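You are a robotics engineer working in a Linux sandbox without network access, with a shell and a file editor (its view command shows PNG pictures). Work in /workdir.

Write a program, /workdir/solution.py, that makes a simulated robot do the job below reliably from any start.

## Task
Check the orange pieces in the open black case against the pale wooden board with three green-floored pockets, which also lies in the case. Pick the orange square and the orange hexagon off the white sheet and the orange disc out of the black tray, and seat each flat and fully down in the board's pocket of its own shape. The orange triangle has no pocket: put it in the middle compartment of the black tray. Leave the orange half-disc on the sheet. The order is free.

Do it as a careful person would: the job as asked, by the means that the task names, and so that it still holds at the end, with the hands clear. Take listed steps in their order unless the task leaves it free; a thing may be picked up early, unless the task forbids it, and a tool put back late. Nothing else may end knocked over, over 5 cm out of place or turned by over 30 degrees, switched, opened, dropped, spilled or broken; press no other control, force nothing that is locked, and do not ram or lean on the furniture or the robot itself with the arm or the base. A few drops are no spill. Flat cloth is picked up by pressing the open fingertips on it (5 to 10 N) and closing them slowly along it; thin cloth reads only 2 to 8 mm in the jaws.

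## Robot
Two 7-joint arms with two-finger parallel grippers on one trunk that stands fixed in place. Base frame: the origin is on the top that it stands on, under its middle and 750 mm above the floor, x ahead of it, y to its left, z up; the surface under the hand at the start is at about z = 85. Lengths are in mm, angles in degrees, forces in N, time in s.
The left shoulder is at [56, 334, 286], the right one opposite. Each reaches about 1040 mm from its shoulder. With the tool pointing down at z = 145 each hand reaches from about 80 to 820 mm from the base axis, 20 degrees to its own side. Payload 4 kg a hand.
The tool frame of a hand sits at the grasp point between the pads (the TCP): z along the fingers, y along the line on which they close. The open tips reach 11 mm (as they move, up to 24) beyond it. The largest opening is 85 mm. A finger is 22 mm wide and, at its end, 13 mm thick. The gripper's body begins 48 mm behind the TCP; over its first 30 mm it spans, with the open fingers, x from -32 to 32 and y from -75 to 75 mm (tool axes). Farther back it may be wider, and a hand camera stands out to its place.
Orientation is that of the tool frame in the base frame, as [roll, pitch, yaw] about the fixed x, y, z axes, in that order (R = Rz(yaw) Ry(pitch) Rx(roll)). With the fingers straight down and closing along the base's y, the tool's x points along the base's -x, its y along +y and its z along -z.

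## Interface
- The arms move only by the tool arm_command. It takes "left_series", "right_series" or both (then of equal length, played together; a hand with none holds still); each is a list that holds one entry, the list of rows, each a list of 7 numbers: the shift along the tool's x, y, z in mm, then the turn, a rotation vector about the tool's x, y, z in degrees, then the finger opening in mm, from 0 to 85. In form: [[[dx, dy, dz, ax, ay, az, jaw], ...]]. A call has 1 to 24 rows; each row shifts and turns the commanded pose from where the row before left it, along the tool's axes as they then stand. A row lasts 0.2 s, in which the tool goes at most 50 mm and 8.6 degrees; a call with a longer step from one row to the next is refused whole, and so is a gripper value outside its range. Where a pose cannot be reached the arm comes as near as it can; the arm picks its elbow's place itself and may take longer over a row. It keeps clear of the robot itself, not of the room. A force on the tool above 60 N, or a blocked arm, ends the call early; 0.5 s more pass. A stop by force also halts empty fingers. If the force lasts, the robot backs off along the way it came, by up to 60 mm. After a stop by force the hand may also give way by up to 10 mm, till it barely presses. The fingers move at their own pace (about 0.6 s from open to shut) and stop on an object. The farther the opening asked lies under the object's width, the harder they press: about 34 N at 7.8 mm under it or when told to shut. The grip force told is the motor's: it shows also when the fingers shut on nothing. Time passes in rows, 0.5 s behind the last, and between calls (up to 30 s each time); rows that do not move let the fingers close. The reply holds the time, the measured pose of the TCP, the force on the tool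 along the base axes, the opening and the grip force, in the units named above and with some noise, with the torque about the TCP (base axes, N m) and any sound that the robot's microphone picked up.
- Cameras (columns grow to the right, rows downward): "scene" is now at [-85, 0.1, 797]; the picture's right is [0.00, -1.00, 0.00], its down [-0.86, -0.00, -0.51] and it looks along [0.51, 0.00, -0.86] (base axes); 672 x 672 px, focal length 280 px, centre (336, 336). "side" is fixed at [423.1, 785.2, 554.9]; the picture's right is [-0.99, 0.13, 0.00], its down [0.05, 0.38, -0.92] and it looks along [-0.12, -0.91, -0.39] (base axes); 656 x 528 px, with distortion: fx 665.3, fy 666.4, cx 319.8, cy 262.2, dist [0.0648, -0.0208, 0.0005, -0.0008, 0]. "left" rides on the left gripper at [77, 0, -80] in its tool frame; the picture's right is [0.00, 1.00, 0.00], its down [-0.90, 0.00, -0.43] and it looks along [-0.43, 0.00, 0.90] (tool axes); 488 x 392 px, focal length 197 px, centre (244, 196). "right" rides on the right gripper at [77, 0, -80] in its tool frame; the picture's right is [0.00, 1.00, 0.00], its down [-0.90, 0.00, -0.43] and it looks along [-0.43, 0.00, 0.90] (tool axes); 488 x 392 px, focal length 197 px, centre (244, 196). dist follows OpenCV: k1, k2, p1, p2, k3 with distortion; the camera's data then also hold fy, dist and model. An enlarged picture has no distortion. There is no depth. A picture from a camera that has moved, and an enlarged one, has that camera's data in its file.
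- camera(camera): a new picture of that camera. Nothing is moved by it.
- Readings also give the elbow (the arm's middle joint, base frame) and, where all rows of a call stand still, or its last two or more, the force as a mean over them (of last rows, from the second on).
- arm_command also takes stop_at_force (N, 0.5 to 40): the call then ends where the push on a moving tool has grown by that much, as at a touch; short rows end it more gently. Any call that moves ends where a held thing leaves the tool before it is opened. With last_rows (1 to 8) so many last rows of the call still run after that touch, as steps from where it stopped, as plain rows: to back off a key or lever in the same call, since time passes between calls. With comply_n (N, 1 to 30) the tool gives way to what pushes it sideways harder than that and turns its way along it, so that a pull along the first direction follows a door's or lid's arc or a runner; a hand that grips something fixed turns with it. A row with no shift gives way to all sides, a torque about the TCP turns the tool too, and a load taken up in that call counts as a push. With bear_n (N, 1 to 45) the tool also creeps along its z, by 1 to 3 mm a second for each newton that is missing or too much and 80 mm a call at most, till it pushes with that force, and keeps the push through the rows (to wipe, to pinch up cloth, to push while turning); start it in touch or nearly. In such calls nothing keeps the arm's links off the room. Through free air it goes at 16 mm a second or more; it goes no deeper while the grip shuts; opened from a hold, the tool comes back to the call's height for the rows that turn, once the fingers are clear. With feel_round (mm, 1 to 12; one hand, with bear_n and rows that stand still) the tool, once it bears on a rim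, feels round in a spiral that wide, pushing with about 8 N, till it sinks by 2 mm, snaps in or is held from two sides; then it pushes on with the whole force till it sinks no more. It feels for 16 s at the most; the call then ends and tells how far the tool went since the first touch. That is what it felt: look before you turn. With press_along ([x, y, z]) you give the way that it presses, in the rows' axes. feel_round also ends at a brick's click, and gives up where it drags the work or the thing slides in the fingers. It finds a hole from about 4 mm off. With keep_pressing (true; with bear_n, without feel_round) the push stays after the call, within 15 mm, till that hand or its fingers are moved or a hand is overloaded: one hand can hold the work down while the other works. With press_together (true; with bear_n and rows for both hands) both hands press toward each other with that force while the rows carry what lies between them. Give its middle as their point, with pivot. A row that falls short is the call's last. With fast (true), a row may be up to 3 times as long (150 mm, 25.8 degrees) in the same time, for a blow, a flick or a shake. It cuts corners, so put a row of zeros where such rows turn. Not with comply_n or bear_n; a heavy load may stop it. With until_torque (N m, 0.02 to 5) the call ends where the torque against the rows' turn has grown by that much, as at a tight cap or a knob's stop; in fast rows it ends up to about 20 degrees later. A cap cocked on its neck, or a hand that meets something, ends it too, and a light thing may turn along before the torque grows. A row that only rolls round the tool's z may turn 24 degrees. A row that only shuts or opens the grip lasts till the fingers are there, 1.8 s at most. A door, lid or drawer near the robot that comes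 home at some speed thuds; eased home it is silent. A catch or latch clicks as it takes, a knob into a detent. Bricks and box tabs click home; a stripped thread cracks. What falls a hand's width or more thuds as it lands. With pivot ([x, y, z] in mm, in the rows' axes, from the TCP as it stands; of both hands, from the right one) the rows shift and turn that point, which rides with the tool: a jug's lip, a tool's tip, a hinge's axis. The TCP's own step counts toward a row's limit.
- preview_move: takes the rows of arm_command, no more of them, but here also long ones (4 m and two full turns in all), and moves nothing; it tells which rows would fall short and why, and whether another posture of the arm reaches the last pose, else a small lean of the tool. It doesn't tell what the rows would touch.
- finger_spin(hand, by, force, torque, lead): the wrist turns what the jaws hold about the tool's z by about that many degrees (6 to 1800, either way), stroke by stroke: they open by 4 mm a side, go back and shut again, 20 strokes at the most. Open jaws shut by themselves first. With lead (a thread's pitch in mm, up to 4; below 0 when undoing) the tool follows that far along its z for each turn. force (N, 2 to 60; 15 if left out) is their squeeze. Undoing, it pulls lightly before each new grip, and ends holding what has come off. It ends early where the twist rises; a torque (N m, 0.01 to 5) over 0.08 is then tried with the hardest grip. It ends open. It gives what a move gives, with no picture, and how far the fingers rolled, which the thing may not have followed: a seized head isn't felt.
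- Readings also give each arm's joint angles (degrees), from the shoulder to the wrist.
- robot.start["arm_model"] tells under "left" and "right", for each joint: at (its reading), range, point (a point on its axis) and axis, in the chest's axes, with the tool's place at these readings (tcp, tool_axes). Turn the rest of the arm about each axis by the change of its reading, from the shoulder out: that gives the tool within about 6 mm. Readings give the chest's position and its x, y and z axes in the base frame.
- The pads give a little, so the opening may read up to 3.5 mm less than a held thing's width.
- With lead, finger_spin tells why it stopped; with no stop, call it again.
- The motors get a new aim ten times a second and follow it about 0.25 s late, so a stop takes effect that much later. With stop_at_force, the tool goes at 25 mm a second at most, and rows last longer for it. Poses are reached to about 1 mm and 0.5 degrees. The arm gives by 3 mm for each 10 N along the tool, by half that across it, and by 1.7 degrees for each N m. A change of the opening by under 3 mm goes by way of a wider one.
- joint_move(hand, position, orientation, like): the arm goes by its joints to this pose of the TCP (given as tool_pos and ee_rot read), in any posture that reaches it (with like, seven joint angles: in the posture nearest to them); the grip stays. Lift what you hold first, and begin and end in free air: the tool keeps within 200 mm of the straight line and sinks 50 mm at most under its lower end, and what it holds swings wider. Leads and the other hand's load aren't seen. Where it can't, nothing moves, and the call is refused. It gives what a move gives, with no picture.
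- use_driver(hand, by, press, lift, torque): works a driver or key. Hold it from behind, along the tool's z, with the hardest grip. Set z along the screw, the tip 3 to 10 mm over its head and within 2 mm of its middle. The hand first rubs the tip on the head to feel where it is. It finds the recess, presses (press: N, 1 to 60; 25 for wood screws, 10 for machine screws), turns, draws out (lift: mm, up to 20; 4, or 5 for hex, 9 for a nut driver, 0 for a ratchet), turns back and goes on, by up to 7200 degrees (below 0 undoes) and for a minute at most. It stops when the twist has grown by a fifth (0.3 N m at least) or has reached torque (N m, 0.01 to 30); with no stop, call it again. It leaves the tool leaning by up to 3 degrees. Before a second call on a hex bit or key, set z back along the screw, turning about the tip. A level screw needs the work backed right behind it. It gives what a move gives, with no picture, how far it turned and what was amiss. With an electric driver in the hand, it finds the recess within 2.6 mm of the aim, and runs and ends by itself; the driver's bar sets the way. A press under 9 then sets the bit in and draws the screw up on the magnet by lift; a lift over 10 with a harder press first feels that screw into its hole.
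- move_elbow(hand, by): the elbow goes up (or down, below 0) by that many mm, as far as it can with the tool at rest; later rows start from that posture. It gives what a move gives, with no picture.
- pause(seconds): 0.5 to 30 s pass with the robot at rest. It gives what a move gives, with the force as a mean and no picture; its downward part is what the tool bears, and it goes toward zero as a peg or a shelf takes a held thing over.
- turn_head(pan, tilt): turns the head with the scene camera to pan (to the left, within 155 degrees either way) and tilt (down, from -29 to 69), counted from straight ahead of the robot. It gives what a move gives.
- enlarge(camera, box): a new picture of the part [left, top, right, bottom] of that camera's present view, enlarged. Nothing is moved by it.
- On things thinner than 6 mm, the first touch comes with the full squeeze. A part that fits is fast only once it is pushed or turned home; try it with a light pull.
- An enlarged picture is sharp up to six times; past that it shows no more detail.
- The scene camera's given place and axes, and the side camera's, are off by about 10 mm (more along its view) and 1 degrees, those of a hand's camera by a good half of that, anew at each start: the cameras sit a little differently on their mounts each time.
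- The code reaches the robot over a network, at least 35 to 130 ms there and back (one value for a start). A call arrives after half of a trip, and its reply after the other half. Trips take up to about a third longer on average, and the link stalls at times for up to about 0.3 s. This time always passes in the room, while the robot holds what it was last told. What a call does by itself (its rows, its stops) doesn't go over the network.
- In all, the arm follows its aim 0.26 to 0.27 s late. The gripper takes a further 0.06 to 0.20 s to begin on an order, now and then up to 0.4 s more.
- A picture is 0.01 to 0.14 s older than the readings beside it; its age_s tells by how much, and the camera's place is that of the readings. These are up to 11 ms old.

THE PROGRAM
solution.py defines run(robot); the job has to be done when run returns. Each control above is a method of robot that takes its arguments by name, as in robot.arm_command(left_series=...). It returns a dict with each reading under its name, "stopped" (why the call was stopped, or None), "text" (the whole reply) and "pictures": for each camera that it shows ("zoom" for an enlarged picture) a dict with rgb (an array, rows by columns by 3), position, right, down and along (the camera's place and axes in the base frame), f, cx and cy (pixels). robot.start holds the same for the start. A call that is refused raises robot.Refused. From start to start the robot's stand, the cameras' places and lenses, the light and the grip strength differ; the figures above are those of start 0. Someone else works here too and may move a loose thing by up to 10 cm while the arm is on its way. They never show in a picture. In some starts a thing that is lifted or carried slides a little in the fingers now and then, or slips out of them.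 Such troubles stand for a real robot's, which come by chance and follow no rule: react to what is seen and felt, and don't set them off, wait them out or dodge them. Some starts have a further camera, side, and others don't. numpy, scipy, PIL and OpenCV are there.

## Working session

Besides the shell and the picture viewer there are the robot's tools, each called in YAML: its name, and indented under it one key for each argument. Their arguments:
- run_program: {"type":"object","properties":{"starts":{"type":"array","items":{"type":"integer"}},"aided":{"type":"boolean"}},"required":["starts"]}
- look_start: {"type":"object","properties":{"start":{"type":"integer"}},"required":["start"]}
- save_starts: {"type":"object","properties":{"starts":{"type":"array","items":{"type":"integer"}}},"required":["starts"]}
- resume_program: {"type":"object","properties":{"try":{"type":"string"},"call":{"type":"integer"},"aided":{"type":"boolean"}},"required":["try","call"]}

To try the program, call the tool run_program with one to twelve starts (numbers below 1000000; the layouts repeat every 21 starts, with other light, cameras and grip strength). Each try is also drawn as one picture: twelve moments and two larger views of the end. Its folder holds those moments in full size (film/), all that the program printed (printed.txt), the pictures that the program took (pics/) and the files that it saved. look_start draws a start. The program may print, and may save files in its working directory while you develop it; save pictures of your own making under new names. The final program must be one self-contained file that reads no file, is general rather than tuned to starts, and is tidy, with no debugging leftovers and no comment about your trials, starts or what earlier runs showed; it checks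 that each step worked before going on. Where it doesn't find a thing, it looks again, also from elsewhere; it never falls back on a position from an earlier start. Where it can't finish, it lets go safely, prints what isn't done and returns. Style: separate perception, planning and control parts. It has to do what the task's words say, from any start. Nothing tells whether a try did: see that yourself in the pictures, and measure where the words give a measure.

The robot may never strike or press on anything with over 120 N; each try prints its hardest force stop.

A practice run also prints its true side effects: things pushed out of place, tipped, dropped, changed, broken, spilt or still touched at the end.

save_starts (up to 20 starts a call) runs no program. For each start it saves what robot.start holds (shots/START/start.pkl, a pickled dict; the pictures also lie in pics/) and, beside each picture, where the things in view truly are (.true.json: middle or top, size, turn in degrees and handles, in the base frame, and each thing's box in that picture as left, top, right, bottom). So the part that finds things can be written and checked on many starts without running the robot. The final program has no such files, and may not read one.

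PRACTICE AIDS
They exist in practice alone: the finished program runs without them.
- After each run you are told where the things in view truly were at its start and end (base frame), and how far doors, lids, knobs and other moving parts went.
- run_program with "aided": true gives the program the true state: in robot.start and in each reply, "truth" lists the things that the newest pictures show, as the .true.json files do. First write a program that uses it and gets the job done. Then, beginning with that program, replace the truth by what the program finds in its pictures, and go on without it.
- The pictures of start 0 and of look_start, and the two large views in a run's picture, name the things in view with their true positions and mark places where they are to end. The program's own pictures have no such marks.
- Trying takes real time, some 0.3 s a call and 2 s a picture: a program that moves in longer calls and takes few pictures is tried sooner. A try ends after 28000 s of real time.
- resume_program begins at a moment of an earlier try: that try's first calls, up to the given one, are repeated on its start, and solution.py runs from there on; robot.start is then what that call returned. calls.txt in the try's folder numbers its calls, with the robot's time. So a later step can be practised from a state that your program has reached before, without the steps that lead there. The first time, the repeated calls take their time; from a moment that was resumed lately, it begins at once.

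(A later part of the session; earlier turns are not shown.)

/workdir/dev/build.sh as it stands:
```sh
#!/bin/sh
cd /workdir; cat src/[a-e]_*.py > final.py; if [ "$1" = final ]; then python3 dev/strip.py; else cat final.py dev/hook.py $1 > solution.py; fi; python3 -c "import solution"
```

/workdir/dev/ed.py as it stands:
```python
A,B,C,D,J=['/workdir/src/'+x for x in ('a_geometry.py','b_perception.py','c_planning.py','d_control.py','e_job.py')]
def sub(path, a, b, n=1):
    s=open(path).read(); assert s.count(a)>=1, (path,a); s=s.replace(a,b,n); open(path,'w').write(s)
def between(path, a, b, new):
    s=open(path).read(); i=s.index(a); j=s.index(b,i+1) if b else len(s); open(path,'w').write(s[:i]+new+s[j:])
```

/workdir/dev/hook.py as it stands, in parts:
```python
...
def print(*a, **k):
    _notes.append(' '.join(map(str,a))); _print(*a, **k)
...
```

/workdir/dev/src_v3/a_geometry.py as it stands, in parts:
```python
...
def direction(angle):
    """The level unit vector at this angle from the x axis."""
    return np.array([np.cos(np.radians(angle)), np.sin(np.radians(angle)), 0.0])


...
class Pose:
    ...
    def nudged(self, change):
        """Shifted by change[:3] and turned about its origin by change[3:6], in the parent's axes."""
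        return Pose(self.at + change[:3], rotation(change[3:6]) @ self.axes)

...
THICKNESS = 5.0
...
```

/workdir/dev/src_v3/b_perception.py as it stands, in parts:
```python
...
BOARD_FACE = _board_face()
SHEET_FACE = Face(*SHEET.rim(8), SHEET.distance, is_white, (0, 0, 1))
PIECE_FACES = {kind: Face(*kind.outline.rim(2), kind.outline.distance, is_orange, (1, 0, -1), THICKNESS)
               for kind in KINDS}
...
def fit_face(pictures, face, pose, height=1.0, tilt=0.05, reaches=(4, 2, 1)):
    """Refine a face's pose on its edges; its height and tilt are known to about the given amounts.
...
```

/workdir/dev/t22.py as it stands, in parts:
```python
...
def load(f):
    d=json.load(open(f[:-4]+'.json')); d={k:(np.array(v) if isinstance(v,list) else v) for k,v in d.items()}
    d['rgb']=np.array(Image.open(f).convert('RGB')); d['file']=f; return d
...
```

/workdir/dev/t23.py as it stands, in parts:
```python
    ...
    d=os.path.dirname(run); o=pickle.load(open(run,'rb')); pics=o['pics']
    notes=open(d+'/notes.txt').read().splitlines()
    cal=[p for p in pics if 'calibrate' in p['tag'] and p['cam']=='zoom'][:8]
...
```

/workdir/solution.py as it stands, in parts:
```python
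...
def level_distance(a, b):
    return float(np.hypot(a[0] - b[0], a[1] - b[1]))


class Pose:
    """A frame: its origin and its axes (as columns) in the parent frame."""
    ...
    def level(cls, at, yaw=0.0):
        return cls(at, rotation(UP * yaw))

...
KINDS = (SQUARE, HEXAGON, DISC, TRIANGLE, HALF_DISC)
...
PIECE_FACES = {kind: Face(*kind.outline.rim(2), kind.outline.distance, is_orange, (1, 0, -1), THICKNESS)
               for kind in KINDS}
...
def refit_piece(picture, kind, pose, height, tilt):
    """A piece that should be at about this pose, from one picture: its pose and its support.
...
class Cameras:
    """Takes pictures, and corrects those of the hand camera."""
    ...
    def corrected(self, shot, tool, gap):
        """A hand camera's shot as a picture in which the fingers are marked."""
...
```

```bash
cd /workdir && sed -i "s#open(d+'/notes.txt').read().splitlines()#(open(d+'/notes.txt').read().splitlines() if os.path.exists(d+'/notes.txt') else [])#" dev/t23.py && ls runs/01[1-5]*/notes.txt | wc -l; head -c 900 runs/012_start10/notes.txt; head -c 600 runs/015_start3/notes.txt; python3 dev/t23.py
```

```text
22
  5/1   sheet [394.7  51.7  97.9] 0.38 0.99
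 25/7   cal [-4.7  1.1 11.3  0.4 -0.3  0.2 -0. ] [229.4  69.3  94.7] -0.06 [0.9 1.  1.  1.  1.  1. ]
 32/9   board [228.5  70.   94.5] -0.06 1.0
 36/10  sheet [399.2  49.9  88.2] 0.14 1.0
 39/11  tray [567.2  51.8 116.8] 0.48
 39/11    square [380.8  75.   92.7] 57.01 0.0 False
 39/11    triangle [459.9 110.1  92.8] 89.96 0.0 False
 39/11    disc [570.9 118.9  92.8] -1.97 0.0 False
 39/11    hexagon [349.1 -10.2  92.7] 0.06 0.0 False
 39/11    half-disc [437.4  26.1  92.7] 126.9 0.0 False
 39/11  GRASP square 237.01 -20 0 10
 43/12     look square [381.   75.   92.7] 57.03 0.07 1.0
 43/12     floor 87.84 88.14 [-1.8 -0.1  1.3]
 43/12     gap 41.2 41.0 [-1.0, -0.4, -0.7] [-1.1 -1.  -0.5]
 50/13     look square [380.6  72.1 104.5] 56.81 0.09 1.0
 53/14     look square [229.7 140.6 106.4] -0.07 0.65 1.0
 54/15  board [228.4  69.8  94.5] -0.04 0.81  8/1   sheet [446.4  -0.9  89.5] -0.63 1.0
 32/9   cal [ 1.1 -2.5 -0.2 -0.6 -0.  -0.8 -0.2] [278.   20.   95.1] -0.08 [1. 1. 1. 1. 1. 1. 1. 1.]
 40/11  board [278.7  19.4  94.9] -0.08 1.0
 44/12  sheet [449.2  -0.5  88.3] 0.11 1.0
 47/13  tray [617.1   0.6 117.2] 0.44
 47/13    hexagon [399.2 -60.5  93.2] 0.05 0.01 False
 47/13    square [430.8  24.5  92.8] 56.97 0.0 False
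 47/13    disc [620.8  68.2  93.2] 1.89 0.0 False
 47/13    half-disc [487.4 -24.4  93. ] 126.92 0.0 False
 47/13    triangle [509.7  59.4  93.1] 90.08 0.0 False
 47/13  GRASP square 236.97 -20 0 10 0.0
 51/14     look squaruns/012_start10 21; runs/012_start11 25; runs/012_start12 24; runs/012_start13 24; runs/012_start14 24; runs/012_start6 23; runs/012_start8 23; runs/012_start9 23; runs/013_start3 29; runs/013_start4 38; runs/013_start6 18; runs/013_start7 50; runs/013_start8 24; runs/013_start9 28; runs/014_start3 31; runs/014_start4 26; runs/014_start6 29; runs/014_start8 31; runs/015_start3 26; runs/015_start4 34; runs/015_start7 29; runs/015_start8 25; 605
{'name': 'triangle piece', 'centre': [460.0, 105.0, 91.0], 'size': [32.0, 37.0, 5.0], 'yaw': -90.0, 'tilt': 0, 'foot_top_z': [88.0, 93.0]}
```

```bash
cd /workdir && cat > dev/t24.py <<'E'
import sys,pickle
sys.path.insert(0,'/workdir')
import numpy as np
import solution as S
from solution import *
K={k.name:k for k in KINDS}
L=pickle.load(open('/tmp/looks.pkl','rb'))
def tool_of(s): return Pose(s['left_tool_pos'],Rotation.from_euler('xyz',s['left_ee_rot'],degrees=True).as_matrix())
def pic(l):
    c=Cameras.__new__(Cameras); c.mount,c.offset=l['mount'],l['off']
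    return c.corrected(l['shot'],tool_of(l['state']),l['state']['left_finger_gap'])
if __name__=='__main__':
  looks=[l for l in L if l['what']!='board' and l['tilt']<4 and l['sup']>0.2]
  P=[pic(l) for l in looks]
  for ch in [(1,0,-1),(1,0,-2),(1,-1,-1),(1,-1.5,0),(1,0,-3),(1,-1,-2)]:
    for f in PIECE_FACES.values(): f.channel=ch
    rng=np.random.default_rng(0); sup=[];dev=[];err=[]
    for l,p in zip(looks,P):
        k=K[l['what']]; load='load' in l['tag']
        g=Pose.level(l['at']+rng.normal(size=3)*[1,1,0.2],l['yaw']+rng.normal())
        r,s=refit_piece(p,k,g,*((0.7,1.5) if load else (0.2,0.2)))
        sup.append(s); dev.append(level_distance(r.at,l['at']))
    sup=np.array(sup);dev=np.array(dev)
    print(ch,len(sup),'support pct',np.percentile(sup,[0,1,3,10,25,50]).round(2),'dev',np.percentile(dev,[50,90,99,100]).round(2),flush=True)
E
python3 dev/t24.py
```

```text
(1, 0, -1) 503 support pct [0.48 0.56 0.64 0.8  0.92 1.  ] dev [0.1  0.57 2.46 3.3 ]
(1, 0, -2) 503 support pct [0.46 0.75 0.83 0.9  1.   1.  ] dev [0.1  0.63 2.62 4.77]
(1, -1, -1) 503 support pct [0.63 0.71 0.82 0.91 1.   1.  ] dev [0.11 0.64 2.6  5.04]
(1, -1.5, 0) 503 support pct [0.66 0.73 0.81 0.9  1.   1.  ] dev [0.13 0.7  2.84 5.92]
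(1, 0, -3) 503 support pct [0.68 0.75 0.83 0.91 1.   1.  ] dev [0.11 0.6  2.55 4.8 ]
(1, -1, -2) 503 support pct [0.68 0.75 0.82 0.9  1.   1.  ] dev [0.13 0.62 2.72 5.01]
```

```bash
cd /workdir && cat > dev/t25.py <<'E'
from t24 import *
def truth(l):
    for t in l['truth'] or []:
        if t['name']==l['what']+' piece': return t
looks=[l for l in L if l['what'] in('square','disc','hexagon') and l['tilt']<4 and l['sup']>0.2 and truth(l)]
P=[pic(l) for l in looks]
res={}
for ch in [(1,0,-1),(1,-1,-1),(1,0,-3),(1,-0.5,-2)]:
    for f in PIECE_FACES.values(): f.channel=ch
    rng=np.random.default_rng(0); sup=[];err=[];ez=[];til=[]
    for l,p in zip(looks,P):
        k=K[l['what']]; load='load' in l['tag']
        g=Pose.level(l['at']+rng.normal(size=3)*[1,1,0.2],l['yaw']+rng.normal())
        r,s=refit_piece(p,k,g,*((0.7,1.5) if load else (0.2,0.2)))
        t=truth(l)
        sup.append(s); err.append(level_distance(r.at,t['centre'])); ez.append(r.at[2]-2.5-t['centre'][2]); til.append(r.tilt-t['tilt'])
    err=np.array(err); res[ch]=(err,sup,ez,til)
    print(ch,len(sup),'support',np.percentile(sup,[0,1,3,10]).round(2),'err',np.percentile(err,[50,90,97,99,100]).round(2),'z',np.percentile(ez,[0,1,50,99,100]).round(1),'tilt',np.percentile(til,[0,1,50,99,100]).round(1),flush=True)
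worst=np.argsort(-np.max([r[0] for r in res.values()],axis=0))[:10]
for i in worst:
    l=looks[i]; print(l['run'][5:],l['i'],l['what'],l['tag'][-22:],'rec %.1f'%level_distance(l['at'],truth(l)['centre']),'ttilt',truth(l)['tilt'],[(round(r[0][i],1),round(r[1][i],2),round(r[2][i],1)) for r in res.values()])
E
cd dev && sed -i 's#np.float64##' t25.py && python3 t25.py | sed 's/np.float64//g'
```

```text
(1, 0, -1) 389 support [0.42 0.53 0.59 0.78] err [0.6  1.22 1.73 2.33 4.61] z [-3.2 -2.7 -0.8  0.8  1.2] tilt [-180.  -180.     0.     4.3    5.7]
(1, -1, -1) 389 support [0.64 0.73 0.8  0.88] err [0.62 1.2  1.65 1.99 2.45] z [-4.  -2.7 -0.8  0.7  1.1] tilt [-180.  -180.     0.     4.1    5.1]
(1, 0, -3) 389 support [0.65 0.71 0.83 0.89] err [0.62 1.23 1.77 2.34 4.53] z [-3.4 -2.7 -0.8  0.7  1.1] tilt [-180.  -179.9    0.     4.3    4.9]
(1, -0.5, -2) 389 support [0.58 0.71 0.8  0.88] err [0.62 1.21 1.73 2.32 4.47] z [-4.1 -2.7 -0.8  0.7  1.1] tilt [-180.  -180.     0.     4.2    5.1]
015_start3 109 hexagon r/look_at_load/look_at rec 0.9 ttilt 1 [((4.6), 0.42, (-0.2)), ((0.8), 1.0, (-0.2)), ((3.5), 0.65, (-0.7)), ((1.0), 0.78, (-0.2))]
012_start12 38 disc t/look_at_load/look_at rec 1.7 ttilt 0 [((4.2), 0.63, (-1.9)), ((1.9), 1.03, (-1.8)), ((4.5), 0.92, (-2.6)), ((4.5), 0.83, (-2.6))]
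014_start8 36 hexagon k/look_at_load/look_at rec 0.1 ttilt 1 [((2.5), 0.91, (1.2)), ((1.7), 0.76, (0.1)), ((2.4), 0.89, (1.0)), ((2.3), 0.89, (0.8))]
013_start3 22 square r/look_at_load/look_at rec 0.3 ttilt 0 [((2.5), 1.0, (0.5)), ((2.4), 1.0, (0.5)), ((2.4), 1.0, (0.5)), ((2.4), 1.0, (0.5))]
015_start3 99 square r/look_at_load/look_at rec 1.0 ttilt 2 [((2.3), 0.93, (1.2)), ((2.4), 1.0, (1.1)), ((2.3), 0.96, (1.1)), ((2.3), 0.98, (1.1))]
013_start4 23 square rt_pieces/pick/look_at rec 0.3 ttilt 0 [((2.3), 0.82, (0.4)), ((2.3), 1.0, (0.4)), ((2.3), 1.0, (0.4)), ((2.3), 1.0, (0.4))]
015_start4 177 disc ound/move/pick/look_at rec 1.6 ttilt 0 [((2.1), 0.94, (-2.9)), ((1.4), 0.98, (-4.0)), ((2.3), 0.92, (-3.4)), ((1.8), 0.73, (-4.1))]
014_start8 65 disc r/look_at_load/look_at rec 2.0 ttilt 5 [((2.3), 0.83, (0.1)), ((2.2), 0.94, (0.1)), ((2.2), 0.91, (0.1)), ((2.2), 0.89, (0.1))]
013_start6 54 disc k/look_at_load/look_at rec 1.6 ttilt 0 [((1.8), 0.97, (-1.8)), ((2.0), 0.97, (-1.8)), ((1.9), 1.0, (-1.9)), ((1.9), 1.0, (-1.8))]
012_start9 35 disc t/look_at_load/look_at rec 1.4 ttilt 0 [((1.8), 0.97, (-1.9)), ((1.9), 1.0, (-2.0)), ((2.0), 0.97, (-2.1)), ((1.8), 1.0, (-1.9))]
```

```bash
cd /workdir && cat > dev/t26.py <<'E'
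from t24 import *
looks=[l for l in L if l['what']=='board']
rng=np.random.default_rng(0); right=[];wrong=[];vis=[]
for l in looks:
    p=pic(l); b=Pose.level(l['at'],l['yaw'])
    r,s=fit_face([p],BOARD_FACE,b.nudged(np.r_[rng.normal(size=2)*0.6,0,0,0,0]),0.02); right.append((s,level_distance(r.at,b.at)))
    for _ in range(12):
        d=rng.choice([8,12,20,40,70,100]); a=rng.uniform(0,360) if rng.random()<0.5 else rng.choice([90,270])+rng.normal()*2
        g=b.nudged(np.r_[direction(a)*d,0,0,rng.normal()*3*(rng.random()<0.5)])
        r,s=fit_face([p],BOARD_FACE,g,0.02)
        if level_distance(r.at,b.at)>2: wrong.append((s,d,level_distance(r.at,g.at)))
right=np.array(right);wrong=np.array(wrong)
print(len(right),np.sort(right[:,0])[:12].round(2),right[:,1].max().round(2))
o=np.argsort(-wrong[:,0])[:14]; print(len(wrong),wrong[o].round(2).tolist())
w=wrong[wrong[:,2]<1.5]; print(np.sort(w[:,0])[::-1][:8].round(2))
E
cd dev && python3 t26.py
```

```text
66 [0.35 0.42 0.43 0.43 0.45 0.46 0.49 0.51 0.51 0.51 0.51 0.52] 0.14
568 [[0.31, 70.0, 8.37], [0.3, 70.0, 0.44], [0.29, 70.0, 1.57], [0.28, 70.0, 2.12], [0.27, 70.0, 4.01], [0.27, 70.0, 4.78], [0.25, 70.0, 3.84], [0.25, 70.0, 5.59], [0.24, 70.0, 12.37], [0.24, 70.0, 0.71], [0.23, 70.0, 2.0], [0.23, 70.0, 6.34], [0.22, 70.0, 0.97], [0.22, 70.0, 4.88]]
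[0.3  0.24 0.22 0.21 0.21 0.21 0.2  0.2 ]
```

```bash
cd /workdir && python3 - <<'E'
import sys; sys.path.insert(0,'dev')
from ed import *
sub(B,"is_orange, (1, 0, -1), THICKNESS)","is_orange, (1, -1, -1), THICKNESS)")
E
sh dev/build.sh final && python3 dev/t22.py && sh dev/build.sh
```

```text
17 [-0.13  0.39 -0.  ] -0.01 0.8 0.69
23 [-0.47 -0.59 -0.  ] -0.03 0.32 0.33
33 [-0.49 -0.34  0.  ] -0.02 0.82 0.72
44 [-0.07 -0.35  0.  ] -0.02 0.69 0.68
53 15 [ 0.4 -0.  18.7] 1.6 1.03
53 18 [ 0.5 -0.  18.6] 1.2 0.94
53 21 [-1.  -0.1 20.7] 0.5 1.0
54 15 [ 2.7 -0.8 15.8] 2.1 0.65
54 18 [ 0.4 -0.1 18.8] 0.6 1.0
54 21 [-1.  -0.1 20.7] 0.9 0.97
63 15 [ 0.7 -0.1 16.2] 3.3 0.88
63 18 [-0.9 -0.1 18.5] 1.2 1.0
63 21 [-2.3  0.  20.6] 0.7 1.0
64 15 [-0.8  0.  18.4] 0.6 1.0
64 18 [-0.9 -0.  18.5] 0.4 1.0
64 21 [-2.3 -0.  20.5] 1.2 1.03
```

run_program:
  starts: [32,33,34,35,36,37,38,39,40,41,42,43]
  aided: false

```text
start 32: the program ran to its end; ended at 311 s after 188 calls; force stops 0; side effects: none; picture: runs/017_start32/film.png
truly, at the start (base frame, mm): triangle piece middle [460.0, 55.0, 91.0], turned -90.0 degrees; sorting tray middle compartment top [568.0, 2.0, 88.0], turned -90.0 degrees; square piece middle [381.0, 25.0, 91.0], turned -123.0 degrees; shape board square pocket top [229.0, 90.0, 91.0], turned -90.0 degrees; disc piece middle [571.0, 69.0, 92.0], turned -90.0 degrees; shape board disc pocket top [229.0, 20.0, 91.0], turned -90.0 degrees; hexagon piece middle [349.0, -60.0, 91.0], turned -90.0 degrees; shape board hexagon pocket top [229.0, -50.0, 91.0], turned -90.0 degrees; dimmer knob middle [439.0, -177.0, 377.0], turned to 180.0 degrees (shut 0.0, open 270.0); light dimmer middle [422.0, -173.0, 377.0], turned to 0.0 degrees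 (shut 0.0, open 50.0); focus ring middle [400.0, 0.0, 526.0], turned to 0.0 degrees (shut -60.0, open 60.0); black thumb screw middle [378.0, -149.0, 104.0], turned to -0.0 degrees (shut 0.0, open 180.0); ribbon cable middle [421.0, 336.0, 119.0], turned to 0.0 degrees (shut -70.0, open 70.0); black supply lead middle [390.0, 326.0, 111.0]; red supply lead middle [385.0, 327.0, 109.0]; ribbon cable middle [428.0, 280.0, 92.0], turned to 0.0 degrees (shut -70.0, open 70.0)
truly, at the end (base frame, mm): triangle piece middle [566.0, -4.0, 92.0], turned -90.0 degrees; sorting tray middle compartment top [568.0, 2.0, 88.0], turned -90.0 degrees; square piece middle [229.0, 90.0, 94.0], turned -180.0 degrees; shape board square pocket top [229.0, 90.0, 91.0], turned -90.0 degrees; disc piece middle [227.0, 19.0, 94.0], turned -142.0 degrees; shape board disc pocket top [229.0, 20.0, 91.0], turned -90.0 degrees; hexagon piece middle [229.0, -51.0, 94.0], turned -89.0 degrees; shape board hexagon pocket top [228.0, -50.0, 91.0], turned -90.0 degrees; barrel plug middle [374.0, 272.0, 91.0], turned -93.0 degrees; ribbon cable middle [428.0, 280.0, 92.0], turned to 0.0 degrees (shut -70.0, open 70.0); black supply lead middle [390.0, 326.0, 111.0]; red supply lead middle [385.0, 327.0, 109.0]; ribbon cable middle [421.0, 336.0, 119.0], turned to 0.0 degrees (shut -70.0, open 70.0); ribbon cable middle [436.0, 326.0, 107.0], turned to -0.0 degrees (shut -70.0, open 70.0); dimmer knob middle [439.0, -177.0, 377.0], turned to 180.0 degrees (shut 0.0, open 270.0); light dimmer middle [422.0, -173.0, 377.0], turned to 0.0 degrees (shut 0.0, open 50.0)
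truly, parts that move: dimmer knob turns from 0 (shut) to 270 (open) degrees: 180 at the start, 180 to 180 on the way, 180 at the end; light dimmer turns from 0 (shut) to 50 (open) degrees: 0 at the start, 0 to 0 on the way, 0 at the end; focus ring turns from -60 (shut) to 60 (open) degrees: 0 at the start, 0 to 0 on the way, 0 at the end; black thumb screw turns from 0 (shut) to 180 (open) degrees: -0 at the start, -0 to -0 on the way, -0 at the end; ribbon cable turns from -70 (shut) to 70 (open) degrees: 0 at the start, 0 to 0 on the way, 0 at the end; ribbon cable turns from -70 (shut) to 70 (open) degrees: 0 at the start, 0 to 0 on the way, 0 at the end; ribbon cable turns from -70 (shut) to 70 (open) degrees: -0 at the start, -0 to -0 on the way, -0 at the end; carrying handle turns from 0 (shut) to 90 (open) degrees: -0 at the start, -0 to -0 on the way, -0 at the end
Looking again: the left arm was stopped: stopped in row 1 (left hand): the held thing left the tool; the commanded pose is now the measured one.
Done: all four pieces are in place, and the half-disc is on the sheet.
cpu 48 time 311.0 calls 188 pics 51

start 33: the program ran to its end; ended at 274 s after 166 calls; force stops 0; side effects: none; picture: runs/017_start33/film.png
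truly, at the start (base frame, mm): triangle piece middle [510.0, 55.0, 91.0], turned -90.0 degrees; sorting tray middle compartment top [618.0, 2.0, 88.0], turned -90.0 degrees; square piece middle [431.0, 25.0, 91.0], turned -123.0 degrees; shape board square pocket top [279.0, 90.0, 91.0], turned -90.0 degrees; disc piece middle [621.0, 69.0, 92.0], turned -90.0 degrees; shape board disc pocket top [279.0, 20.0, 91.0], turned -90.0 degrees; hexagon piece middle [399.0, -60.0, 91.0], turned -90.0 degrees; shape board hexagon pocket top [279.0, -50.0, 91.0], turned -90.0 degrees; light dimmer middle [472.0, -173.0, 377.0], turned to 0.0 degrees (shut 0.0, open 50.0); focus ring middle [450.0, 0.0, 526.0], turned to 0.0 degrees (shut -60.0, open 60.0); barrel plug middle [424.0, 272.0, 91.0], turned -93.0 degrees; black supply lead middle [440.0, 326.0, 111.0]; red supply lead middle [435.0, 327.0, 109.0]; ribbon cable middle [471.0, 336.0, 119.0], turned to 0.0 degrees (shut -70.0, open 70.0); ribbon cable middle [478.0, 280.0, 92.0], turned to 0.0 degrees (shut -70.0, open 70.0); ribbon cable middle [486.0, 326.0, 107.0], turned to -0.0 degrees (shut -70.0, open 70.0)
truly, at the end (base frame, mm): triangle piece middle [617.0, -1.0, 92.0], turned -86.0 degrees; sorting tray middle compartment top [618.0, 2.0, 88.0], turned -90.0 degrees; square piece middle [278.0, 85.0, 94.0], turned 180.0 degrees; shape board square pocket top [277.0, 86.0, 91.0], turned -90.0 degrees; disc piece middle [278.0, 16.0, 94.0], turned -32.0 degrees; shape board disc pocket top [277.0, 16.0, 91.0], turned -90.0 degrees; hexagon piece middle [277.0, -56.0, 94.0], turned -89.0 degrees; shape board hexagon pocket top [277.0, -54.0, 91.0], turned -90.0 degrees; barrel plug middle [424.0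, 272.0, 91.0], turned -93.0 degrees; ribbon cable middle [478.0, 280.0, 92.0], turned to 0.0 degrees (shut -70.0, open 70.0); black supply lead middle [440.0, 326.0, 111.0]; red supply lead middle [435.0, 327.0, 109.0]; ribbon cable middle [471.0, 336.0, 119.0], turned to 0.0 degrees (shut -70.0, open 70.0); ribbon cable middle [486.0, 326.0, 107.0], turned to -0.0 degrees (shut -70.0, open 70.0); ribbon cable middle [500.0, 371.0, 121.0], turned to 0.0 degrees (shut -70.0, open 70.0); light dimmer middle [472.0, -173.0, 377.0], turned to 0.0 degrees (shut 0.0, open 50.0)
truly, parts that move: light dimmer turns from 0 (shut) to 50 (open) degrees: 0 at the start, 0 to 0 on the way, 0 at the end; focus ring turns from -60 (shut) to 60 (open) degrees: 0 at the start, 0 to 0 on the way, 0 at the end; ribbon cable turns from -70 (shut) to 70 (open) degrees: 0 at the start, 0 to 0 on the way, 0 at the end; ribbon cable turns from -70 (shut) to 70 (open) degrees: 0 at the start, 0 to 0 on the way, 0 at the end; ribbon cable turns from -70 (shut) to 70 (open) degrees: -0 at the start, -0 to -0 on the way, -0 at the end; ribbon cable turns from -70 (shut) to 70 (open) degrees: 0 at the start, 0 to 0 on the way, 0 at the end; carrying handle turns from 0 (shut) to 90 (open) degrees: -0 at the start, -0 to -0 on the way, -0 at the end; right latch lever turns from 0 (shut) to 110 (open) degrees: -0 at the start, -0 to -0 on the way, -0 at the end
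Looking again: the hexagon is not in the hand.
Done: all four pieces are in place, and the half-disc is on the sheet.
cpu 45 time 273.8 calls 166 pics 49

start 34: the program ran to its end; ended at 245 s after 146 calls; force stops 0; side effects: none; picture: runs/017_start34/film.png
truly, at the start (base frame, mm): triangle piece middle [459.0, 105.0, 91.0], turned -90.0 degrees; sorting tray middle compartment top [568.0, 52.0, 88.0], turned -90.0 degrees; square piece middle [381.0, 75.0, 91.0], turned -123.0 degrees; shape board square pocket top [229.0, 140.0, 91.0], turned -90.0 degrees; disc piece middle [571.0, 119.0, 92.0], turned -90.0 degrees; shape board disc pocket top [229.0, 70.0, 91.0], turned -90.0 degrees; hexagon piece middle [349.0, -10.0, 91.0], turned -90.0 degrees; shape board hexagon pocket top [229.0, 0.0, 91.0], turned -90.0 degrees; dimmer knob middle [439.0, -127.0, 377.0], turned to 180.0 degrees (shut 0.0, open 270.0); light dimmer middle [422.0, -123.0, 377.0], turned to 0.0 degrees (shut 0.0, open 50.0); ribbon cable middle [421.0, 386.0, 119.0], turned to 0.0 degrees (shut -70.0, open 70.0); ribbon cable middle [428.0, 330.0, 92.0], turned to 0.0 degrees (shut -70.0, open 70.0); ribbon cable middle [435.0, 376.0, 107.0], turned to -0.0 degrees (shut -70.0, open 70.0); black supply lead middle [390.0, 376.0, 111.0]; ribbon cable middle [450.0, 421.0, 121.0], turned to 0.0 degrees (shut -70.0, open 70.0); red supply lead middle [385.0, 377.0, 109.0]
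truly, at the end (base frame, mm): triangle piece middle [568.0, 45.0, 92.0], turned -89.0 degrees; sorting tray middle compartment top [568.0, 52.0, 88.0], turned -90.0 degrees; square piece middle [229.0, 140.0, 94.0], turned -180.0 degrees; shape board square pocket top [229.0, 140.0, 91.0], turned -90.0 degrees; disc piece middle [229.0, 69.0, 94.0], turned -32.0 degrees; shape board disc pocket top [229.0, 70.0, 91.0], turned -90.0 degrees; hexagon piece middle [229.0, -1.0, 94.0], turned -90.0 degrees; shape board hexagon pocket top [229.0, 0.0, 91.0], turned -90.0 degrees; barrel plug middle [374.0, 322.0, 91.0], turned -93.0 degrees; ribbon cable middle [428.0, 330.0, 92.0], turned to 0.0 degrees (shut -70.0, open 70.0); black supply lead middle [390.0, 376.0, 111.0]; red supply lead middle [385.0, 377.0, 109.0]; ribbon cable middle [421.0, 386.0, 119.0], turned to 0.0 degrees (shut -70.0, open 70.0); ribbon cable middle [435.0, 376.0, 107.0], turned to -0.0 degrees (shut -70.0, open 70.0); dimmer knob middle [439.0, -127.0, 377.0], turned to 180.0 degrees (shut 0.0, open 270.0); light dimmer middle [422.0, -123.0, 377.0], turned to 0.0 degrees (shut 0.0, open 50.0)
truly, parts that move: dimmer knob turns from 0 (shut) to 270 (open) degrees: 180 at the start, 180 to 180 on the way, 180 at the end; light dimmer turns from 0 (shut) to 50 (open) degrees: 0 at the start, 0 to 0 on the way, 0 at the end; ribbon cable turns from -70 (shut) to 70 (open) degrees: 0 at the start, 0 to 0 on the way, 0 at the end; ribbon cable turns from -70 (shut) to 70 (open) degrees: 0 at the start, 0 to 0 on the way, 0 at the end; ribbon cable turns from -70 (shut) to 70 (open) degrees: -0 at the start, -0 to -0 on the way, -0 at the end; ribbon cable turns from -70 (shut) to 70 (open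) degrees: 0 at the start, 0 to 0 on the way, 0 at the end; carrying handle turns from 0 (shut) to 90 (open) degrees: -0 at the start, -0 to -0 on the way, -0 at the end; right latch lever turns from 0 (shut) to 110 (open) degrees: -0 at the start, -0 to -0 on the way, -0 at the end
Done: all four pieces are in place, and the half-disc is on the sheet.
cpu 35 time 244.8 calls 146 pics 42

start 35: the program ran to its end; ended at 275 s after 161 calls; force stops 0; side effects: none; picture: runs/017_start35/film.png
truly, at the start (base frame, mm): triangle piece middle [460.0, 55.0, 91.0], turned -90.0 degrees; sorting tray middle compartment top [568.0, 2.0, 88.0], turned -90.0 degrees; square piece middle [381.0, 25.0, 91.0], turned -123.0 degrees; shape board square pocket top [229.0, 90.0, 91.0], turned -90.0 degrees; disc piece middle [571.0, 69.0, 92.0], turned -90.0 degrees; shape board disc pocket top [229.0, 20.0, 91.0], turned -90.0 degrees; hexagon piece middle [349.0, -60.0, 91.0], turned -90.0 degrees; shape board hexagon pocket top [229.0, -50.0, 91.0], turned -90.0 degrees; dimmer knob middle [439.0, -177.0, 377.0], turned to 180.0 degrees (shut 0.0, open 270.0); light dimmer middle [422.0, -173.0, 377.0], turned to 0.0 degrees (shut 0.0, open 50.0); ribbon cable middle [421.0, 336.0, 119.0], turned to 0.0 degrees (shut -70.0, open 70.0); black supply lead middle [390.0, 326.0, 111.0]; red supply lead middle [385.0, 327.0, 109.0]; focus ring middle [400.0, 0.0, 526.0], turned to 0.0 degrees (shut -60.0, open 60.0); barrel plug middle [374.0, 272.0, 91.0], turned -93.0 degrees; ribbon cable middle [436.0, 326.0, 107.0], turned to -0.0 degrees (shut -70.0, open 70.0)
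truly, at the end (base frame, mm): triangle piece middle [567.0, -2.0, 92.0], turned -87.0 degrees; sorting tray middle compartment top [568.0, 2.0, 88.0], turned -90.0 degrees; square piece middle [229.0, 96.0, 94.0], turned -180.0 degrees; shape board square pocket top [229.0, 94.0, 91.0], turned -90.0 degrees; disc piece middle [231.0, 24.0, 94.0], turned -32.0 degrees; shape board disc pocket top [229.0, 24.0, 91.0], turned -90.0 degrees; hexagon piece middle [230.0, -45.0, 94.0], turned -90.0 degrees; shape board hexagon pocket top [230.0, -46.0, 91.0], turned -90.0 degrees; barrel plug middle [374.0, 272.0, 91.0], turned -93.0 degrees; ribbon cable middle [428.0, 280.0, 92.0], turned to 0.0 degrees (shut -70.0, open 70.0); black supply lead middle [390.0, 326.0, 111.0]; red supply lead middle [385.0, 327.0, 109.0]; ribbon cable middle [421.0, 336.0, 119.0], turned to 0.0 degrees (shut -70.0, open 70.0); ribbon cable middle [436.0, 326.0, 107.0], turned to -0.0 degrees (shut -70.0, open 70.0); ribbon cable middle [450.0, 371.0, 121.0], turned to 0.0 degrees (shut -70.0, open 70.0); light dimmer middle [422.0, -173.0, 377.0], turned to 0.0 degrees (shut 0.0, open 50.0)
truly, parts that move: dimmer knob turns from 0 (shut) to 270 (open) degrees: 180 at the start, 180 to 180 on the way, 180 at the end; light dimmer turns from 0 (shut) to 50 (open) degrees: 0 at the start, 0 to 0 on the way, 0 at the end; ribbon cable turns from -70 (shut) to 70 (open) degrees: 0 at the start, 0 to 0 on the way, 0 at the end; focus ring turns from -60 (shut) to 60 (open) degrees: 0 at the start, 0 to 0 on the way, 0 at the end; ribbon cable turns from -70 (shut) to 70 (open) degrees: -0 at the start, -0 to -0 on the way, -0 at the end; ribbon cable turns from -70 (shut) to 70 (open)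 degrees: 0 at the start, 0 to 0 on the way, 0 at the end; ribbon cable turns from -70 (shut) to 70 (open) degrees: 0 at the start, 0 to 0 on the way, 0 at the end; right latch lever turns from 0 (shut) to 110 (open) degrees: -0 at the start, -0 to -0 on the way, -0 at the end
Looking again: the left arm was stopped: stopped in row 21 (left hand): the held thing left the tool; the commanded pose is now the measured one.
Done: all four pieces are in place, and the half-disc is on the sheet.
cpu 44 time 275.1 calls 161 pics 45

start 36: the program ran to its end; ended at 264 s after 161 calls; force stops 0; side effects: none; picture: runs/017_start36/film.png
truly, at the start (base frame, mm): triangle piece middle [459.0, 55.0, 91.0], turned -90.0 degrees; sorting tray middle compartment top [568.0, 2.0, 88.0], turned -90.0 degrees; square piece middle [381.0, 25.0, 91.0], turned -123.0 degrees; shape board square pocket top [229.0, 90.0, 91.0], turned -90.0 degrees; disc piece middle [571.0, 69.0, 92.0], turned -90.0 degrees; shape board disc pocket top [229.0, 20.0, 91.0], turned -90.0 degrees; hexagon piece middle [349.0, -60.0, 91.0], turned -90.0 degrees; shape board hexagon pocket top [229.0, -50.0, 91.0], turned -90.0 degrees; light dimmer middle [422.0, -173.0, 377.0], turned to 0.0 degrees (shut 0.0, open 50.0); ribbon cable middle [421.0, 336.0, 119.0], turned to 0.0 degrees (shut -70.0, open 70.0); black supply lead middle [390.0, 326.0, 111.0]; red supply lead middle [385.0, 327.0, 109.0]; barrel plug middle [374.0, 272.0, 91.0], turned -93.0 degrees; ribbon cable middle [428.0, 280.0, 92.0], turned to 0.0 degrees (shut -70.0, open 70.0); ribbon cable middle [435.0, 326.0, 107.0], turned to -0.0 degrees (shut -70.0, open 70.0); ribbon cable middle [450.0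, 371.0, 121.0], turned to 0.0 degrees (shut -70.0, open 70.0)
truly, at the end (base frame, mm): triangle piece middle [567.0, -4.0, 92.0], turned -90.0 degrees; sorting tray middle compartment top [568.0, 2.0, 88.0], turned -90.0 degrees; square piece middle [229.0, 90.0, 94.0], turned -180.0 degrees; shape board square pocket top [229.0, 90.0, 91.0], turned -90.0 degrees; disc piece middle [230.0, 20.0, 94.0], turned -32.0 degrees; shape board disc pocket top [229.0, 20.0, 91.0], turned -90.0 degrees; hexagon piece middle [229.0, -51.0, 94.0], turned -90.0 degrees; shape board hexagon pocket top [229.0, -50.0, 91.0], turned -90.0 degrees; barrel plug middle [374.0, 272.0, 91.0], turned -93.0 degrees; ribbon cable middle [428.0, 280.0, 92.0], turned to 0.0 degrees (shut -70.0, open 70.0); black supply lead middle [390.0, 326.0, 111.0]; red supply lead middle [385.0, 327.0, 109.0]; ribbon cable middle [421.0, 336.0, 119.0], turned to 0.0 degrees (shut -70.0, open 70.0); ribbon cable middle [435.0, 326.0, 107.0], turned to -0.0 degrees (shut -70.0, open 70.0); light dimmer middle [422.0, -173.0, 377.0], turned to 0.0 degrees (shut 0.0, open 50.0); ribbon cable middle [450.0, 371.0, 121.0], turned to 0.0 degrees (shut -70.0, open 70.0)
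truly, parts that move: light dimmer turns from 0 (shut) to 50 (open) degrees: 0 at the start, 0 to 0 on the way, 0 at the end; ribbon cable turns from -70 (shut) to 70 (open) degrees: 0 at the start, 0 to 0 on the way, 0 at the end; ribbon cable turns from -70 (shut) to 70 (open) degrees: 0 at the start, 0 to 0 on the way, 0 at the end; ribbon cable turns from -70 (shut) to 70 (open) degrees: -0 at the start, -0 to -0 on the way, -0 at the end; ribbon cable turns from -70 (shut) to 70 (open) degrees: 0 at the start, 0 to 0 on the way, 0 at the end; carrying handle turns from 0 (shut) to 90 (open) degrees: -0 at the start, -0 to -0 on the way, -0 at the end; right latch lever turns from 0 (shut) to 110 (open) degrees: -0 at the start, -0 to -0 on the way, -0 at the end; left latch lever turns from 0 (shut) to 110 (open) degrees: -0 at the start, -0 to -0 on the way, -0 at the end
Done: all four pieces are in place, and the half-disc is on the sheet.
cpu 39 time 263.6 calls 161 pics 43

start 37: the program ran to its end; ended at 251 s after 159 calls; force stops 0; side effects: none; picture: runs/017_start37/film.png
truly, at the start (base frame, mm): triangle piece middle [459.0, 55.0, 91.0], turned -90.0 degrees; sorting tray middle compartment top [568.0, 2.0, 88.0], turned -90.0 degrees; square piece middle [381.0, 25.0, 91.0], turned -123.0 degrees; shape board square pocket top [229.0, 90.0, 91.0], turned -90.0 degrees; disc piece middle [571.0, 69.0, 92.0], turned -90.0 degrees; shape board disc pocket top [229.0, 20.0, 91.0], turned -90.0 degrees; hexagon piece middle [349.0, -60.0, 91.0], turned -90.0 degrees; shape board hexagon pocket top [229.0, -50.0, 91.0], turned -90.0 degrees; dimmer knob middle [439.0, -177.0, 377.0], turned to 180.0 degrees (shut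 0.0, open 270.0); light dimmer middle [422.0, -173.0, 377.0], turned to 0.0 degrees (shut 0.0, open 50.0); ribbon cable middle [428.0, 280.0, 92.0], turned to 0.0 degrees (shut -70.0, open 70.0); barrel plug middle [374.0, 272.0, 91.0], turned -93.0 degrees; ribbon cable middle [421.0, 336.0, 119.0], turned to 0.0 degrees (shut -70.0, open 70.0); ribbon cable middle [435.0, 326.0, 107.0], turned to -0.0 degrees (shut -70.0, open 70.0); black supply lead middle [390.0, 326.0, 111.0]; red supply lead middle [385.0, 327.0, 109.0]
truly, at the end (base frame, mm): triangle piece middle [567.0, -2.0, 92.0], turned -87.0 degrees; sorting tray middle compartment top [568.0, 2.0, 88.0], turned -90.0 degrees; square piece middle [228.0, 90.0, 94.0], turned -180.0 degrees; shape board square pocket top [228.0, 90.0, 91.0], turned -90.0 degrees; disc piece middle [230.0, 20.0, 94.0], turned -32.0 degrees; shape board disc pocket top [228.0, 20.0, 91.0], turned -90.0 degrees; hexagon piece middle [229.0, -49.0, 94.0], turned -90.0 degrees; shape board hexagon pocket top [228.0, -50.0, 91.0], turned -90.0 degrees; barrel plug middle [374.0, 272.0, 91.0], turned -93.0 degrees; ribbon cable middle [428.0, 280.0, 92.0], turned to 0.0 degrees (shut -70.0, open 70.0); black supply lead middle [390.0, 326.0, 111.0]; red supply lead middle [385.0, 327.0, 109.0]; ribbon cable middle [421.0, 336.0, 119.0], turned to 0.0 degrees (shut -70.0, open 70.0); ribbon cable middle [435.0, 326.0, 107.0], turned to -0.0 degrees (shut -70.0, open 70.0); light dimmer middle [422.0, -173.0, 377.0], turned to 0.0 degrees (shut 0.0, open 50.0); ribbon cable middle [450.0, 371.0, 121.0], turned to 0.0 degrees (shut -70.0, open 70.0)
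truly, parts that move: dimmer knob turns from 0 (shut) to 270 (open) degrees: 180 at the start, 180 to 180 on the way, 180 at the end; light dimmer turns from 0 (shut) to 50 (open) degrees: 0 at the start, 0 to 0 on the way, 0 at the end; ribbon cable turns from -70 (shut) to 70 (open) degrees: 0 at the start, 0 to 0 on the way, 0 at the end; ribbon cable turns from -70 (shut) to 70 (open) degrees: 0 at the start, 0 to 0 on the way, 0 at the end; ribbon cable turns from -70 (shut) to 70 (open) degrees: -0 at the start, -0 to -0 on the way, -0 at the end; carrying handle turns from 0 (shut) to 90 (open) degrees: -0 at the start, -0 to -0 on the way, -0 at the end; left latch lever turns from 0 (shut) to 110 (open) degrees: -0 at the start, -0 to -0 on the way, -0 at the end; right latch lever turns from 0 (shut) to 110 (open) degrees: -0 at the start, -0 to -0 on the way, -0 at the end
Done: all four pieces are in place, and the half-disc is on the sheet.
cpu 34 time 251.1 calls 159 pics 43

start 38: the program ran to its end; ended at 335 s after 198 calls; force stops 0; side effects: none; picture: runs/017_start38/film.png
truly, at the start (base frame, mm): triangle piece middle [460.0, 55.0, 91.0], turned -90.0 degrees; sorting tray middle compartment top [568.0, 2.0, 88.0], turned -90.0 degrees; square piece middle [381.0, 25.0, 91.0], turned -123.0 degrees; shape board square pocket top [229.0, 90.0, 91.0], turned -90.0 degrees; disc piece middle [571.0, 69.0, 92.0], turned -90.0 degrees; shape board disc pocket top [229.0, 20.0, 91.0], turned -90.0 degrees; hexagon piece middle [349.0, -60.0, 91.0], turned -90.0 degrees; shape board hexagon pocket top [229.0, -50.0, 91.0], turned -90.0 degrees; light dimmer middle [422.0, -173.0, 377.0], turned to 0.0 degrees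 (shut 0.0, open 50.0); ribbon cable middle [421.0, 336.0, 119.0], turned to 0.0 degrees (shut -70.0, open 70.0); ribbon cable middle [436.0, 326.0, 107.0], turned to -0.0 degrees (shut -70.0, open 70.0); ribbon cable middle [450.0, 371.0, 121.0], turned to 0.0 degrees (shut -70.0, open 70.0); ribbon cable middle [428.0, 280.0, 92.0], turned to 0.0 degrees (shut -70.0, open 70.0); black supply lead middle [390.0, 326.0, 111.0]; red supply lead middle [385.0, 327.0, 109.0]; barrel plug middle [374.0, 272.0, 91.0], turned -93.0 degrees
truly, at the end (base frame, mm): triangle piece middle [568.0, -3.0, 92.0], turned -89.0 degrees; sorting tray middle compartment top [568.0, 2.0, 88.0], turned -90.0 degrees; square piece middle [230.0, 90.0, 94.0], turned 180.0 degrees; shape board square pocket top [229.0, 90.0, 91.0], turned -90.0 degrees; disc piece middle [229.0, 20.0, 94.0], turned -32.0 degrees; shape board disc pocket top [229.0, 20.0, 91.0], turned -90.0 degrees; hexagon piece middle [230.0, -51.0, 94.0], turned -29.0 degrees; shape board hexagon pocket top [229.0, -50.0, 91.0], turned -90.0 degrees; barrel plug middle [374.0, 272.0, 91.0], turned -93.0 degrees; ribbon cable middle [428.0, 280.0, 92.0], turned to 0.0 degrees (shut -70.0, open 70.0); black supply lead middle [390.0, 326.0, 111.0]; red supply lead middle [385.0, 327.0, 109.0]; ribbon cable middle [421.0, 336.0, 119.0], turned to 0.0 degrees (shut -70.0, open 70.0); ribbon cable middle [436.0, 326.0, 107.0], turned to -0.0 degrees (shut -70.0, open 70.0); light dimmer middle [422.0, -173.0, 377.0], turned to 0.0 degrees (shut 0.0, open 50.0); ribbon cable middle [450.0, 371.0, 121.0], turned to 0.0 degrees (shut -70.0, open 70.0)
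truly, parts that move: light dimmer turns from 0 (shut) to 50 (open) degrees: 0 at the start, 0 to 0 on the way, 0 at the end; ribbon cable turns from -70 (shut) to 70 (open) degrees: 0 at the start, 0 to 0 on the way, 0 at the end; ribbon cable turns from -70 (shut) to 70 (open) degrees: -0 at the start, -0 to -0 on the way, -0 at the end; ribbon cable turns from -70 (shut) to 70 (open) degrees: 0 at the start, 0 to 0 on the way, 0 at the end; ribbon cable turns from -70 (shut) to 70 (open) degrees: 0 at the start, 0 to 0 on the way, 0 at the end; carrying handle turns from 0 (shut) to 90 (open) degrees: -0 at the start, -0 to -0 on the way, -0 at the end; left latch lever turns from 0 (shut) to 110 (open) degrees: -0 at the start, -0 to -0 on the way, -0 at the end; ribbon cable turns from -70 (shut) to 70 (open) degrees: 0 at the start, 0 to 0 on the way, 0 at the end
Looking again: the board is not where it was.
Done: all four pieces are in place, and the half-disc is on the sheet.
cpu 46 time 334.9 calls 198 pics 54

start 39: the program ran to its end; ended at 443 s after 246 calls; force stops 0; side effects: none; picture: runs/017_start39/film.png
truly, at the start (base frame, mm): triangle piece middle [460.0, 55.0, 91.0], turned -90.0 degrees; sorting tray middle compartment top [568.0, 2.0, 88.0], turned -90.0 degrees; square piece middle [381.0, 25.0, 91.0], turned -123.0 degrees; shape board square pocket top [229.0, 90.0, 91.0], turned -90.0 degrees; disc piece middle [571.0, 69.0, 92.0], turned -90.0 degrees; shape board disc pocket top [229.0, 20.0, 91.0], turned -90.0 degrees; hexagon piece middle [349.0, -60.0, 91.0], turned -90.0 degrees; shape board hexagon pocket top [229.0, -50.0, 91.0], turned -90.0 degrees; dimmer knob middle [439.0, -177.0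, 377.0], turned to 180.0 degrees (shut 0.0, open 270.0); light dimmer middle [422.0, -173.0, 377.0], turned to 0.0 degrees (shut 0.0, open 50.0); focus ring middle [400.0, 0.0, 526.0], turned to 0.0 degrees (shut -60.0, open 60.0); barrel plug middle [374.0, 272.0, 91.0], turned -93.0 degrees; black thumb screw middle [378.0, -149.0, 104.0], turned to -0.0 degrees (shut 0.0, open 180.0); black supply lead middle [390.0, 326.0, 111.0]; red supply lead middle [385.0, 327.0, 109.0]; case monitor middle [708.0, 76.0, 318.0], turned to -0.0 degrees (shut 0.0, open 24.0)
truly, at the end (base frame, mm): triangle piece middle [573.0, 4.0, 92.0], turned 30.0 degrees; sorting tray middle compartment top [568.0, 2.0, 88.0], turned -90.0 degrees; square piece middle [229.0, 90.0, 94.0], turned 180.0 degrees; shape board square pocket top [229.0, 90.0, 91.0], turned -90.0 degrees; disc piece middle [229.0, 20.0, 94.0], turned -33.0 degrees; shape board disc pocket top [229.0, 20.0, 91.0], turned -90.0 degrees; hexagon piece middle [228.0, -49.0, 94.0], turned -90.0 degrees; shape board hexagon pocket top [229.0, -50.0, 91.0], turned -90.0 degrees; barrel plug middle [374.0, 272.0, 91.0], turned -93.0 degrees; ribbon cable middle [428.0, 280.0, 92.0], turned to 0.0 degrees (shut -70.0, open 70.0); black supply lead middle [390.0, 326.0, 111.0]; red supply lead middle [385.0, 327.0, 109.0]; ribbon cable middle [421.0, 336.0, 119.0], turned to 0.0 degrees (shut -70.0, open 70.0); ribbon cable middle [436.0, 326.0, 107.0], turned to -0.0 degrees (shut -70.0, open 70.0); dimmer knob middle [439.0, -177.0, 377.0], turned to 180.0 degrees (shut 0.0, open 270.0); ribbon cable middle [450.0, 371.0, 121.0], turned to 0.0 degrees (shut -70.0, open 70.0)
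truly, parts that move: dimmer knob turns from 0 (shut) to 270 (open) degrees: 180 at the start, 180 to 180 on the way, 180 at the end; light dimmer turns from 0 (shut) to 50 (open) degrees: 0 at the start, 0 to 0 on the way, 0 at the end; focus ring turns from -60 (shut) to 60 (open) degrees: 0 at the start, 0 to 0 on the way, 0 at the end; black thumb screw turns from 0 (shut) to 180 (open) degrees: -0 at the start, -0 to -0 on the way, -0 at the end; case monitor turns from 0 (shut) to 24 (open) degrees: -0 at the start, -0 to -0 on the way, -0 at the end; ribbon cable turns from -70 (shut) to 70 (open) degrees: 0 at the start, 0 to 0 on the way, 0 at the end; ribbon cable turns from -70 (shut) to 70 (open) degrees: 0 at the start, 0 to 0 on the way, 0 at the end; ribbon cable turns from -70 (shut) to 70 (open) degrees: -0 at the start, -0 to -0 on the way, -0 at the end
Looking again: the left arm was stopped: stopped in row 15 (left hand): the held thing left the tool; the commanded pose is now the measured one.
Looking again: the triangle is not where it was expected.
Looking again: the left arm was stopped: stopped in row 4 (left hand): the held thing left the tool; the commanded pose is now the measured one.
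Done: all four pieces are in place, and the half-disc is on the sheet.
cpu 64 time 442.6 calls 246 pics 63

start 40: the program ran to its end; ended at 352 s after 214 calls; force stops 0; side effects: none; picture: runs/017_start40/film.png
truly, at the start (base frame, mm): triangle piece middle [460.0, 55.0, 91.0], turned -90.0 degrees; sorting tray middle compartment top [568.0, 2.0, 88.0], turned -90.0 degrees; square piece middle [381.0, 25.0, 91.0], turned -123.0 degrees; shape board square pocket top [229.0, 90.0, 91.0], turned -90.0 degrees; disc piece middle [571.0, 69.0, 92.0], turned -90.0 degrees; shape board disc pocket top [229.0, 20.0, 91.0], turned -90.0 degrees; hexagon piece middle [349.0, -60.0, 91.0], turned -90.0 degrees; shape board hexagon pocket top [229.0, -50.0, 91.0], turned -90.0 degrees; dimmer knob middle [439.0, -177.0, 377.0], turned to 180.0 degrees (shut 0.0, open 270.0); light dimmer middle [422.0, -173.0, 377.0], turned to 0.0 degrees (shut 0.0, open 50.0); ribbon cable middle [428.0, 280.0, 92.0], turned to 0.0 degrees (shut -70.0, open 70.0); ribbon cable middle [421.0, 336.0, 119.0], turned to 0.0 degrees (shut -70.0, open 70.0); barrel plug middle [374.0, 272.0, 91.0], turned -93.0 degrees; black supply lead middle [390.0, 326.0, 111.0]; ribbon cable middle [436.0, 326.0, 107.0], turned to -0.0 degrees (shut -70.0, open 70.0); red supply lead middle [385.0, 327.0, 109.0]
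truly, at the end (base frame, mm): triangle piece middle [568.0, -4.0, 92.0], turned -90.0 degrees; sorting tray middle compartment top [568.0, 2.0, 88.0], turned -90.0 degrees; square piece middle [228.0, 91.0, 94.0], turned 90.0 degrees; shape board square pocket top [229.0, 90.0, 91.0], turned -90.0 degrees; disc piece middle [230.0, 20.0, 94.0], turned -31.0 degrees; shape board disc pocket top [229.0, 20.0, 91.0], turned -90.0 degrees; hexagon piece middle [230.0, -52.0, 94.0], turned -90.0 degrees; shape board hexagon pocket top [229.0, -50.0, 91.0], turned -90.0 degrees; barrel plug middle [374.0, 272.0, 91.0], turned -93.0 degrees; ribbon cable middle [428.0, 280.0, 92.0], turned to 0.0 degrees (shut -70.0, open 70.0); black supply lead middle [390.0, 326.0, 111.0]; red supply lead middle [385.0, 327.0, 109.0]; ribbon cable middle [421.0, 336.0, 119.0], turned to 0.0 degrees (shut -70.0, open 70.0); ribbon cable middle [436.0, 326.0, 107.0], turned to -0.0 degrees (shut -70.0, open 70.0); dimmer knob middle [439.0, -177.0, 377.0], turned to 180.0 degrees (shut 0.0, open 270.0); light dimmer middle [422.0, -173.0, 377.0], turned to 0.0 degrees (shut 0.0, open 50.0)
truly, parts that move: dimmer knob turns from 0 (shut) to 270 (open) degrees: 180 at the start, 180 to 180 on the way, 180 at the end; light dimmer turns from 0 (shut) to 50 (open) degrees: 0 at the start, 0 to 0 on the way, 0 at the end; ribbon cable turns from -70 (shut) to 70 (open) degrees: 0 at the start, 0 to 0 on the way, 0 at the end; ribbon cable turns from -70 (shut) to 70 (open) degrees: 0 at the start, 0 to 0 on the way, 0 at the end; ribbon cable turns from -70 (shut) to 70 (open) degrees: -0 at the start, -0 to -0 on the way, -0 at the end; carrying handle turns from 0 (shut) to 90 (open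) degrees: -0 at the start, -0 to -0 on the way, -0 at the end; right latch lever turns from 0 (shut) to 110 (open) degrees: -0 at the start, -0 to -0 on the way, -0 at the end; stop button rim turns from 0 (shut) to 50 (open) degrees: -0 at the start, -0 to -0 on the way, -0 at the end
Looking again: the left arm was stopped: stopped in row 12 (left hand): the held thing left the tool; the commanded pose is now the measured one.
Done: all four pieces are in place, and the half-disc is on the sheet.
cpu 49 time 351.6 calls 214 pics 57

start 41: the program ran to its end; ended at 294 s after 185 calls; force stops 0; side effects: none; picture: runs/017_start41/film.png
truly, at the start (base frame, mm): triangle piece middle [460.0, 55.0, 91.0], turned -90.0 degrees; sorting tray middle compartment top [568.0, 2.0, 88.0], turned -90.0 degrees; square piece middle [381.0, 25.0, 91.0], turned -123.0 degrees; shape board square pocket top [229.0, 90.0, 91.0], turned -90.0 degrees; disc piece middle [571.0, 69.0, 92.0], turned -90.0 degrees; shape board disc pocket top [229.0, 20.0, 91.0], turned -90.0 degrees; hexagon piece middle [349.0, -60.0, 91.0], turned -90.0 degrees; shape board hexagon pocket top [229.0, -50.0, 91.0], turned -90.0 degrees; dimmer knob middle [439.0, -177.0, 377.0], turned to 180.0 degrees (shut 0.0, open 270.0); light dimmer middle [422.0, -173.0, 377.0], turned to 0.0 degrees (shut 0.0, open 50.0); focus ring middle [400.0, 0.0, 526.0], turned to 0.0 degrees (shut -60.0, open 60.0); black thumb screw middle [378.0, -149.0, 104.0], turned to -0.0 degrees (shut 0.0, open 180.0); ribbon cable middle [428.0, 280.0, 92.0], turned to 0.0 degrees (shut -70.0, open 70.0); ribbon cable middle [421.0, 336.0, 119.0], turned to 0.0 degrees (shut -70.0,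 open 70.0); barrel plug middle [374.0, 272.0, 91.0], turned -93.0 degrees; black supply lead middle [390.0, 326.0, 111.0]
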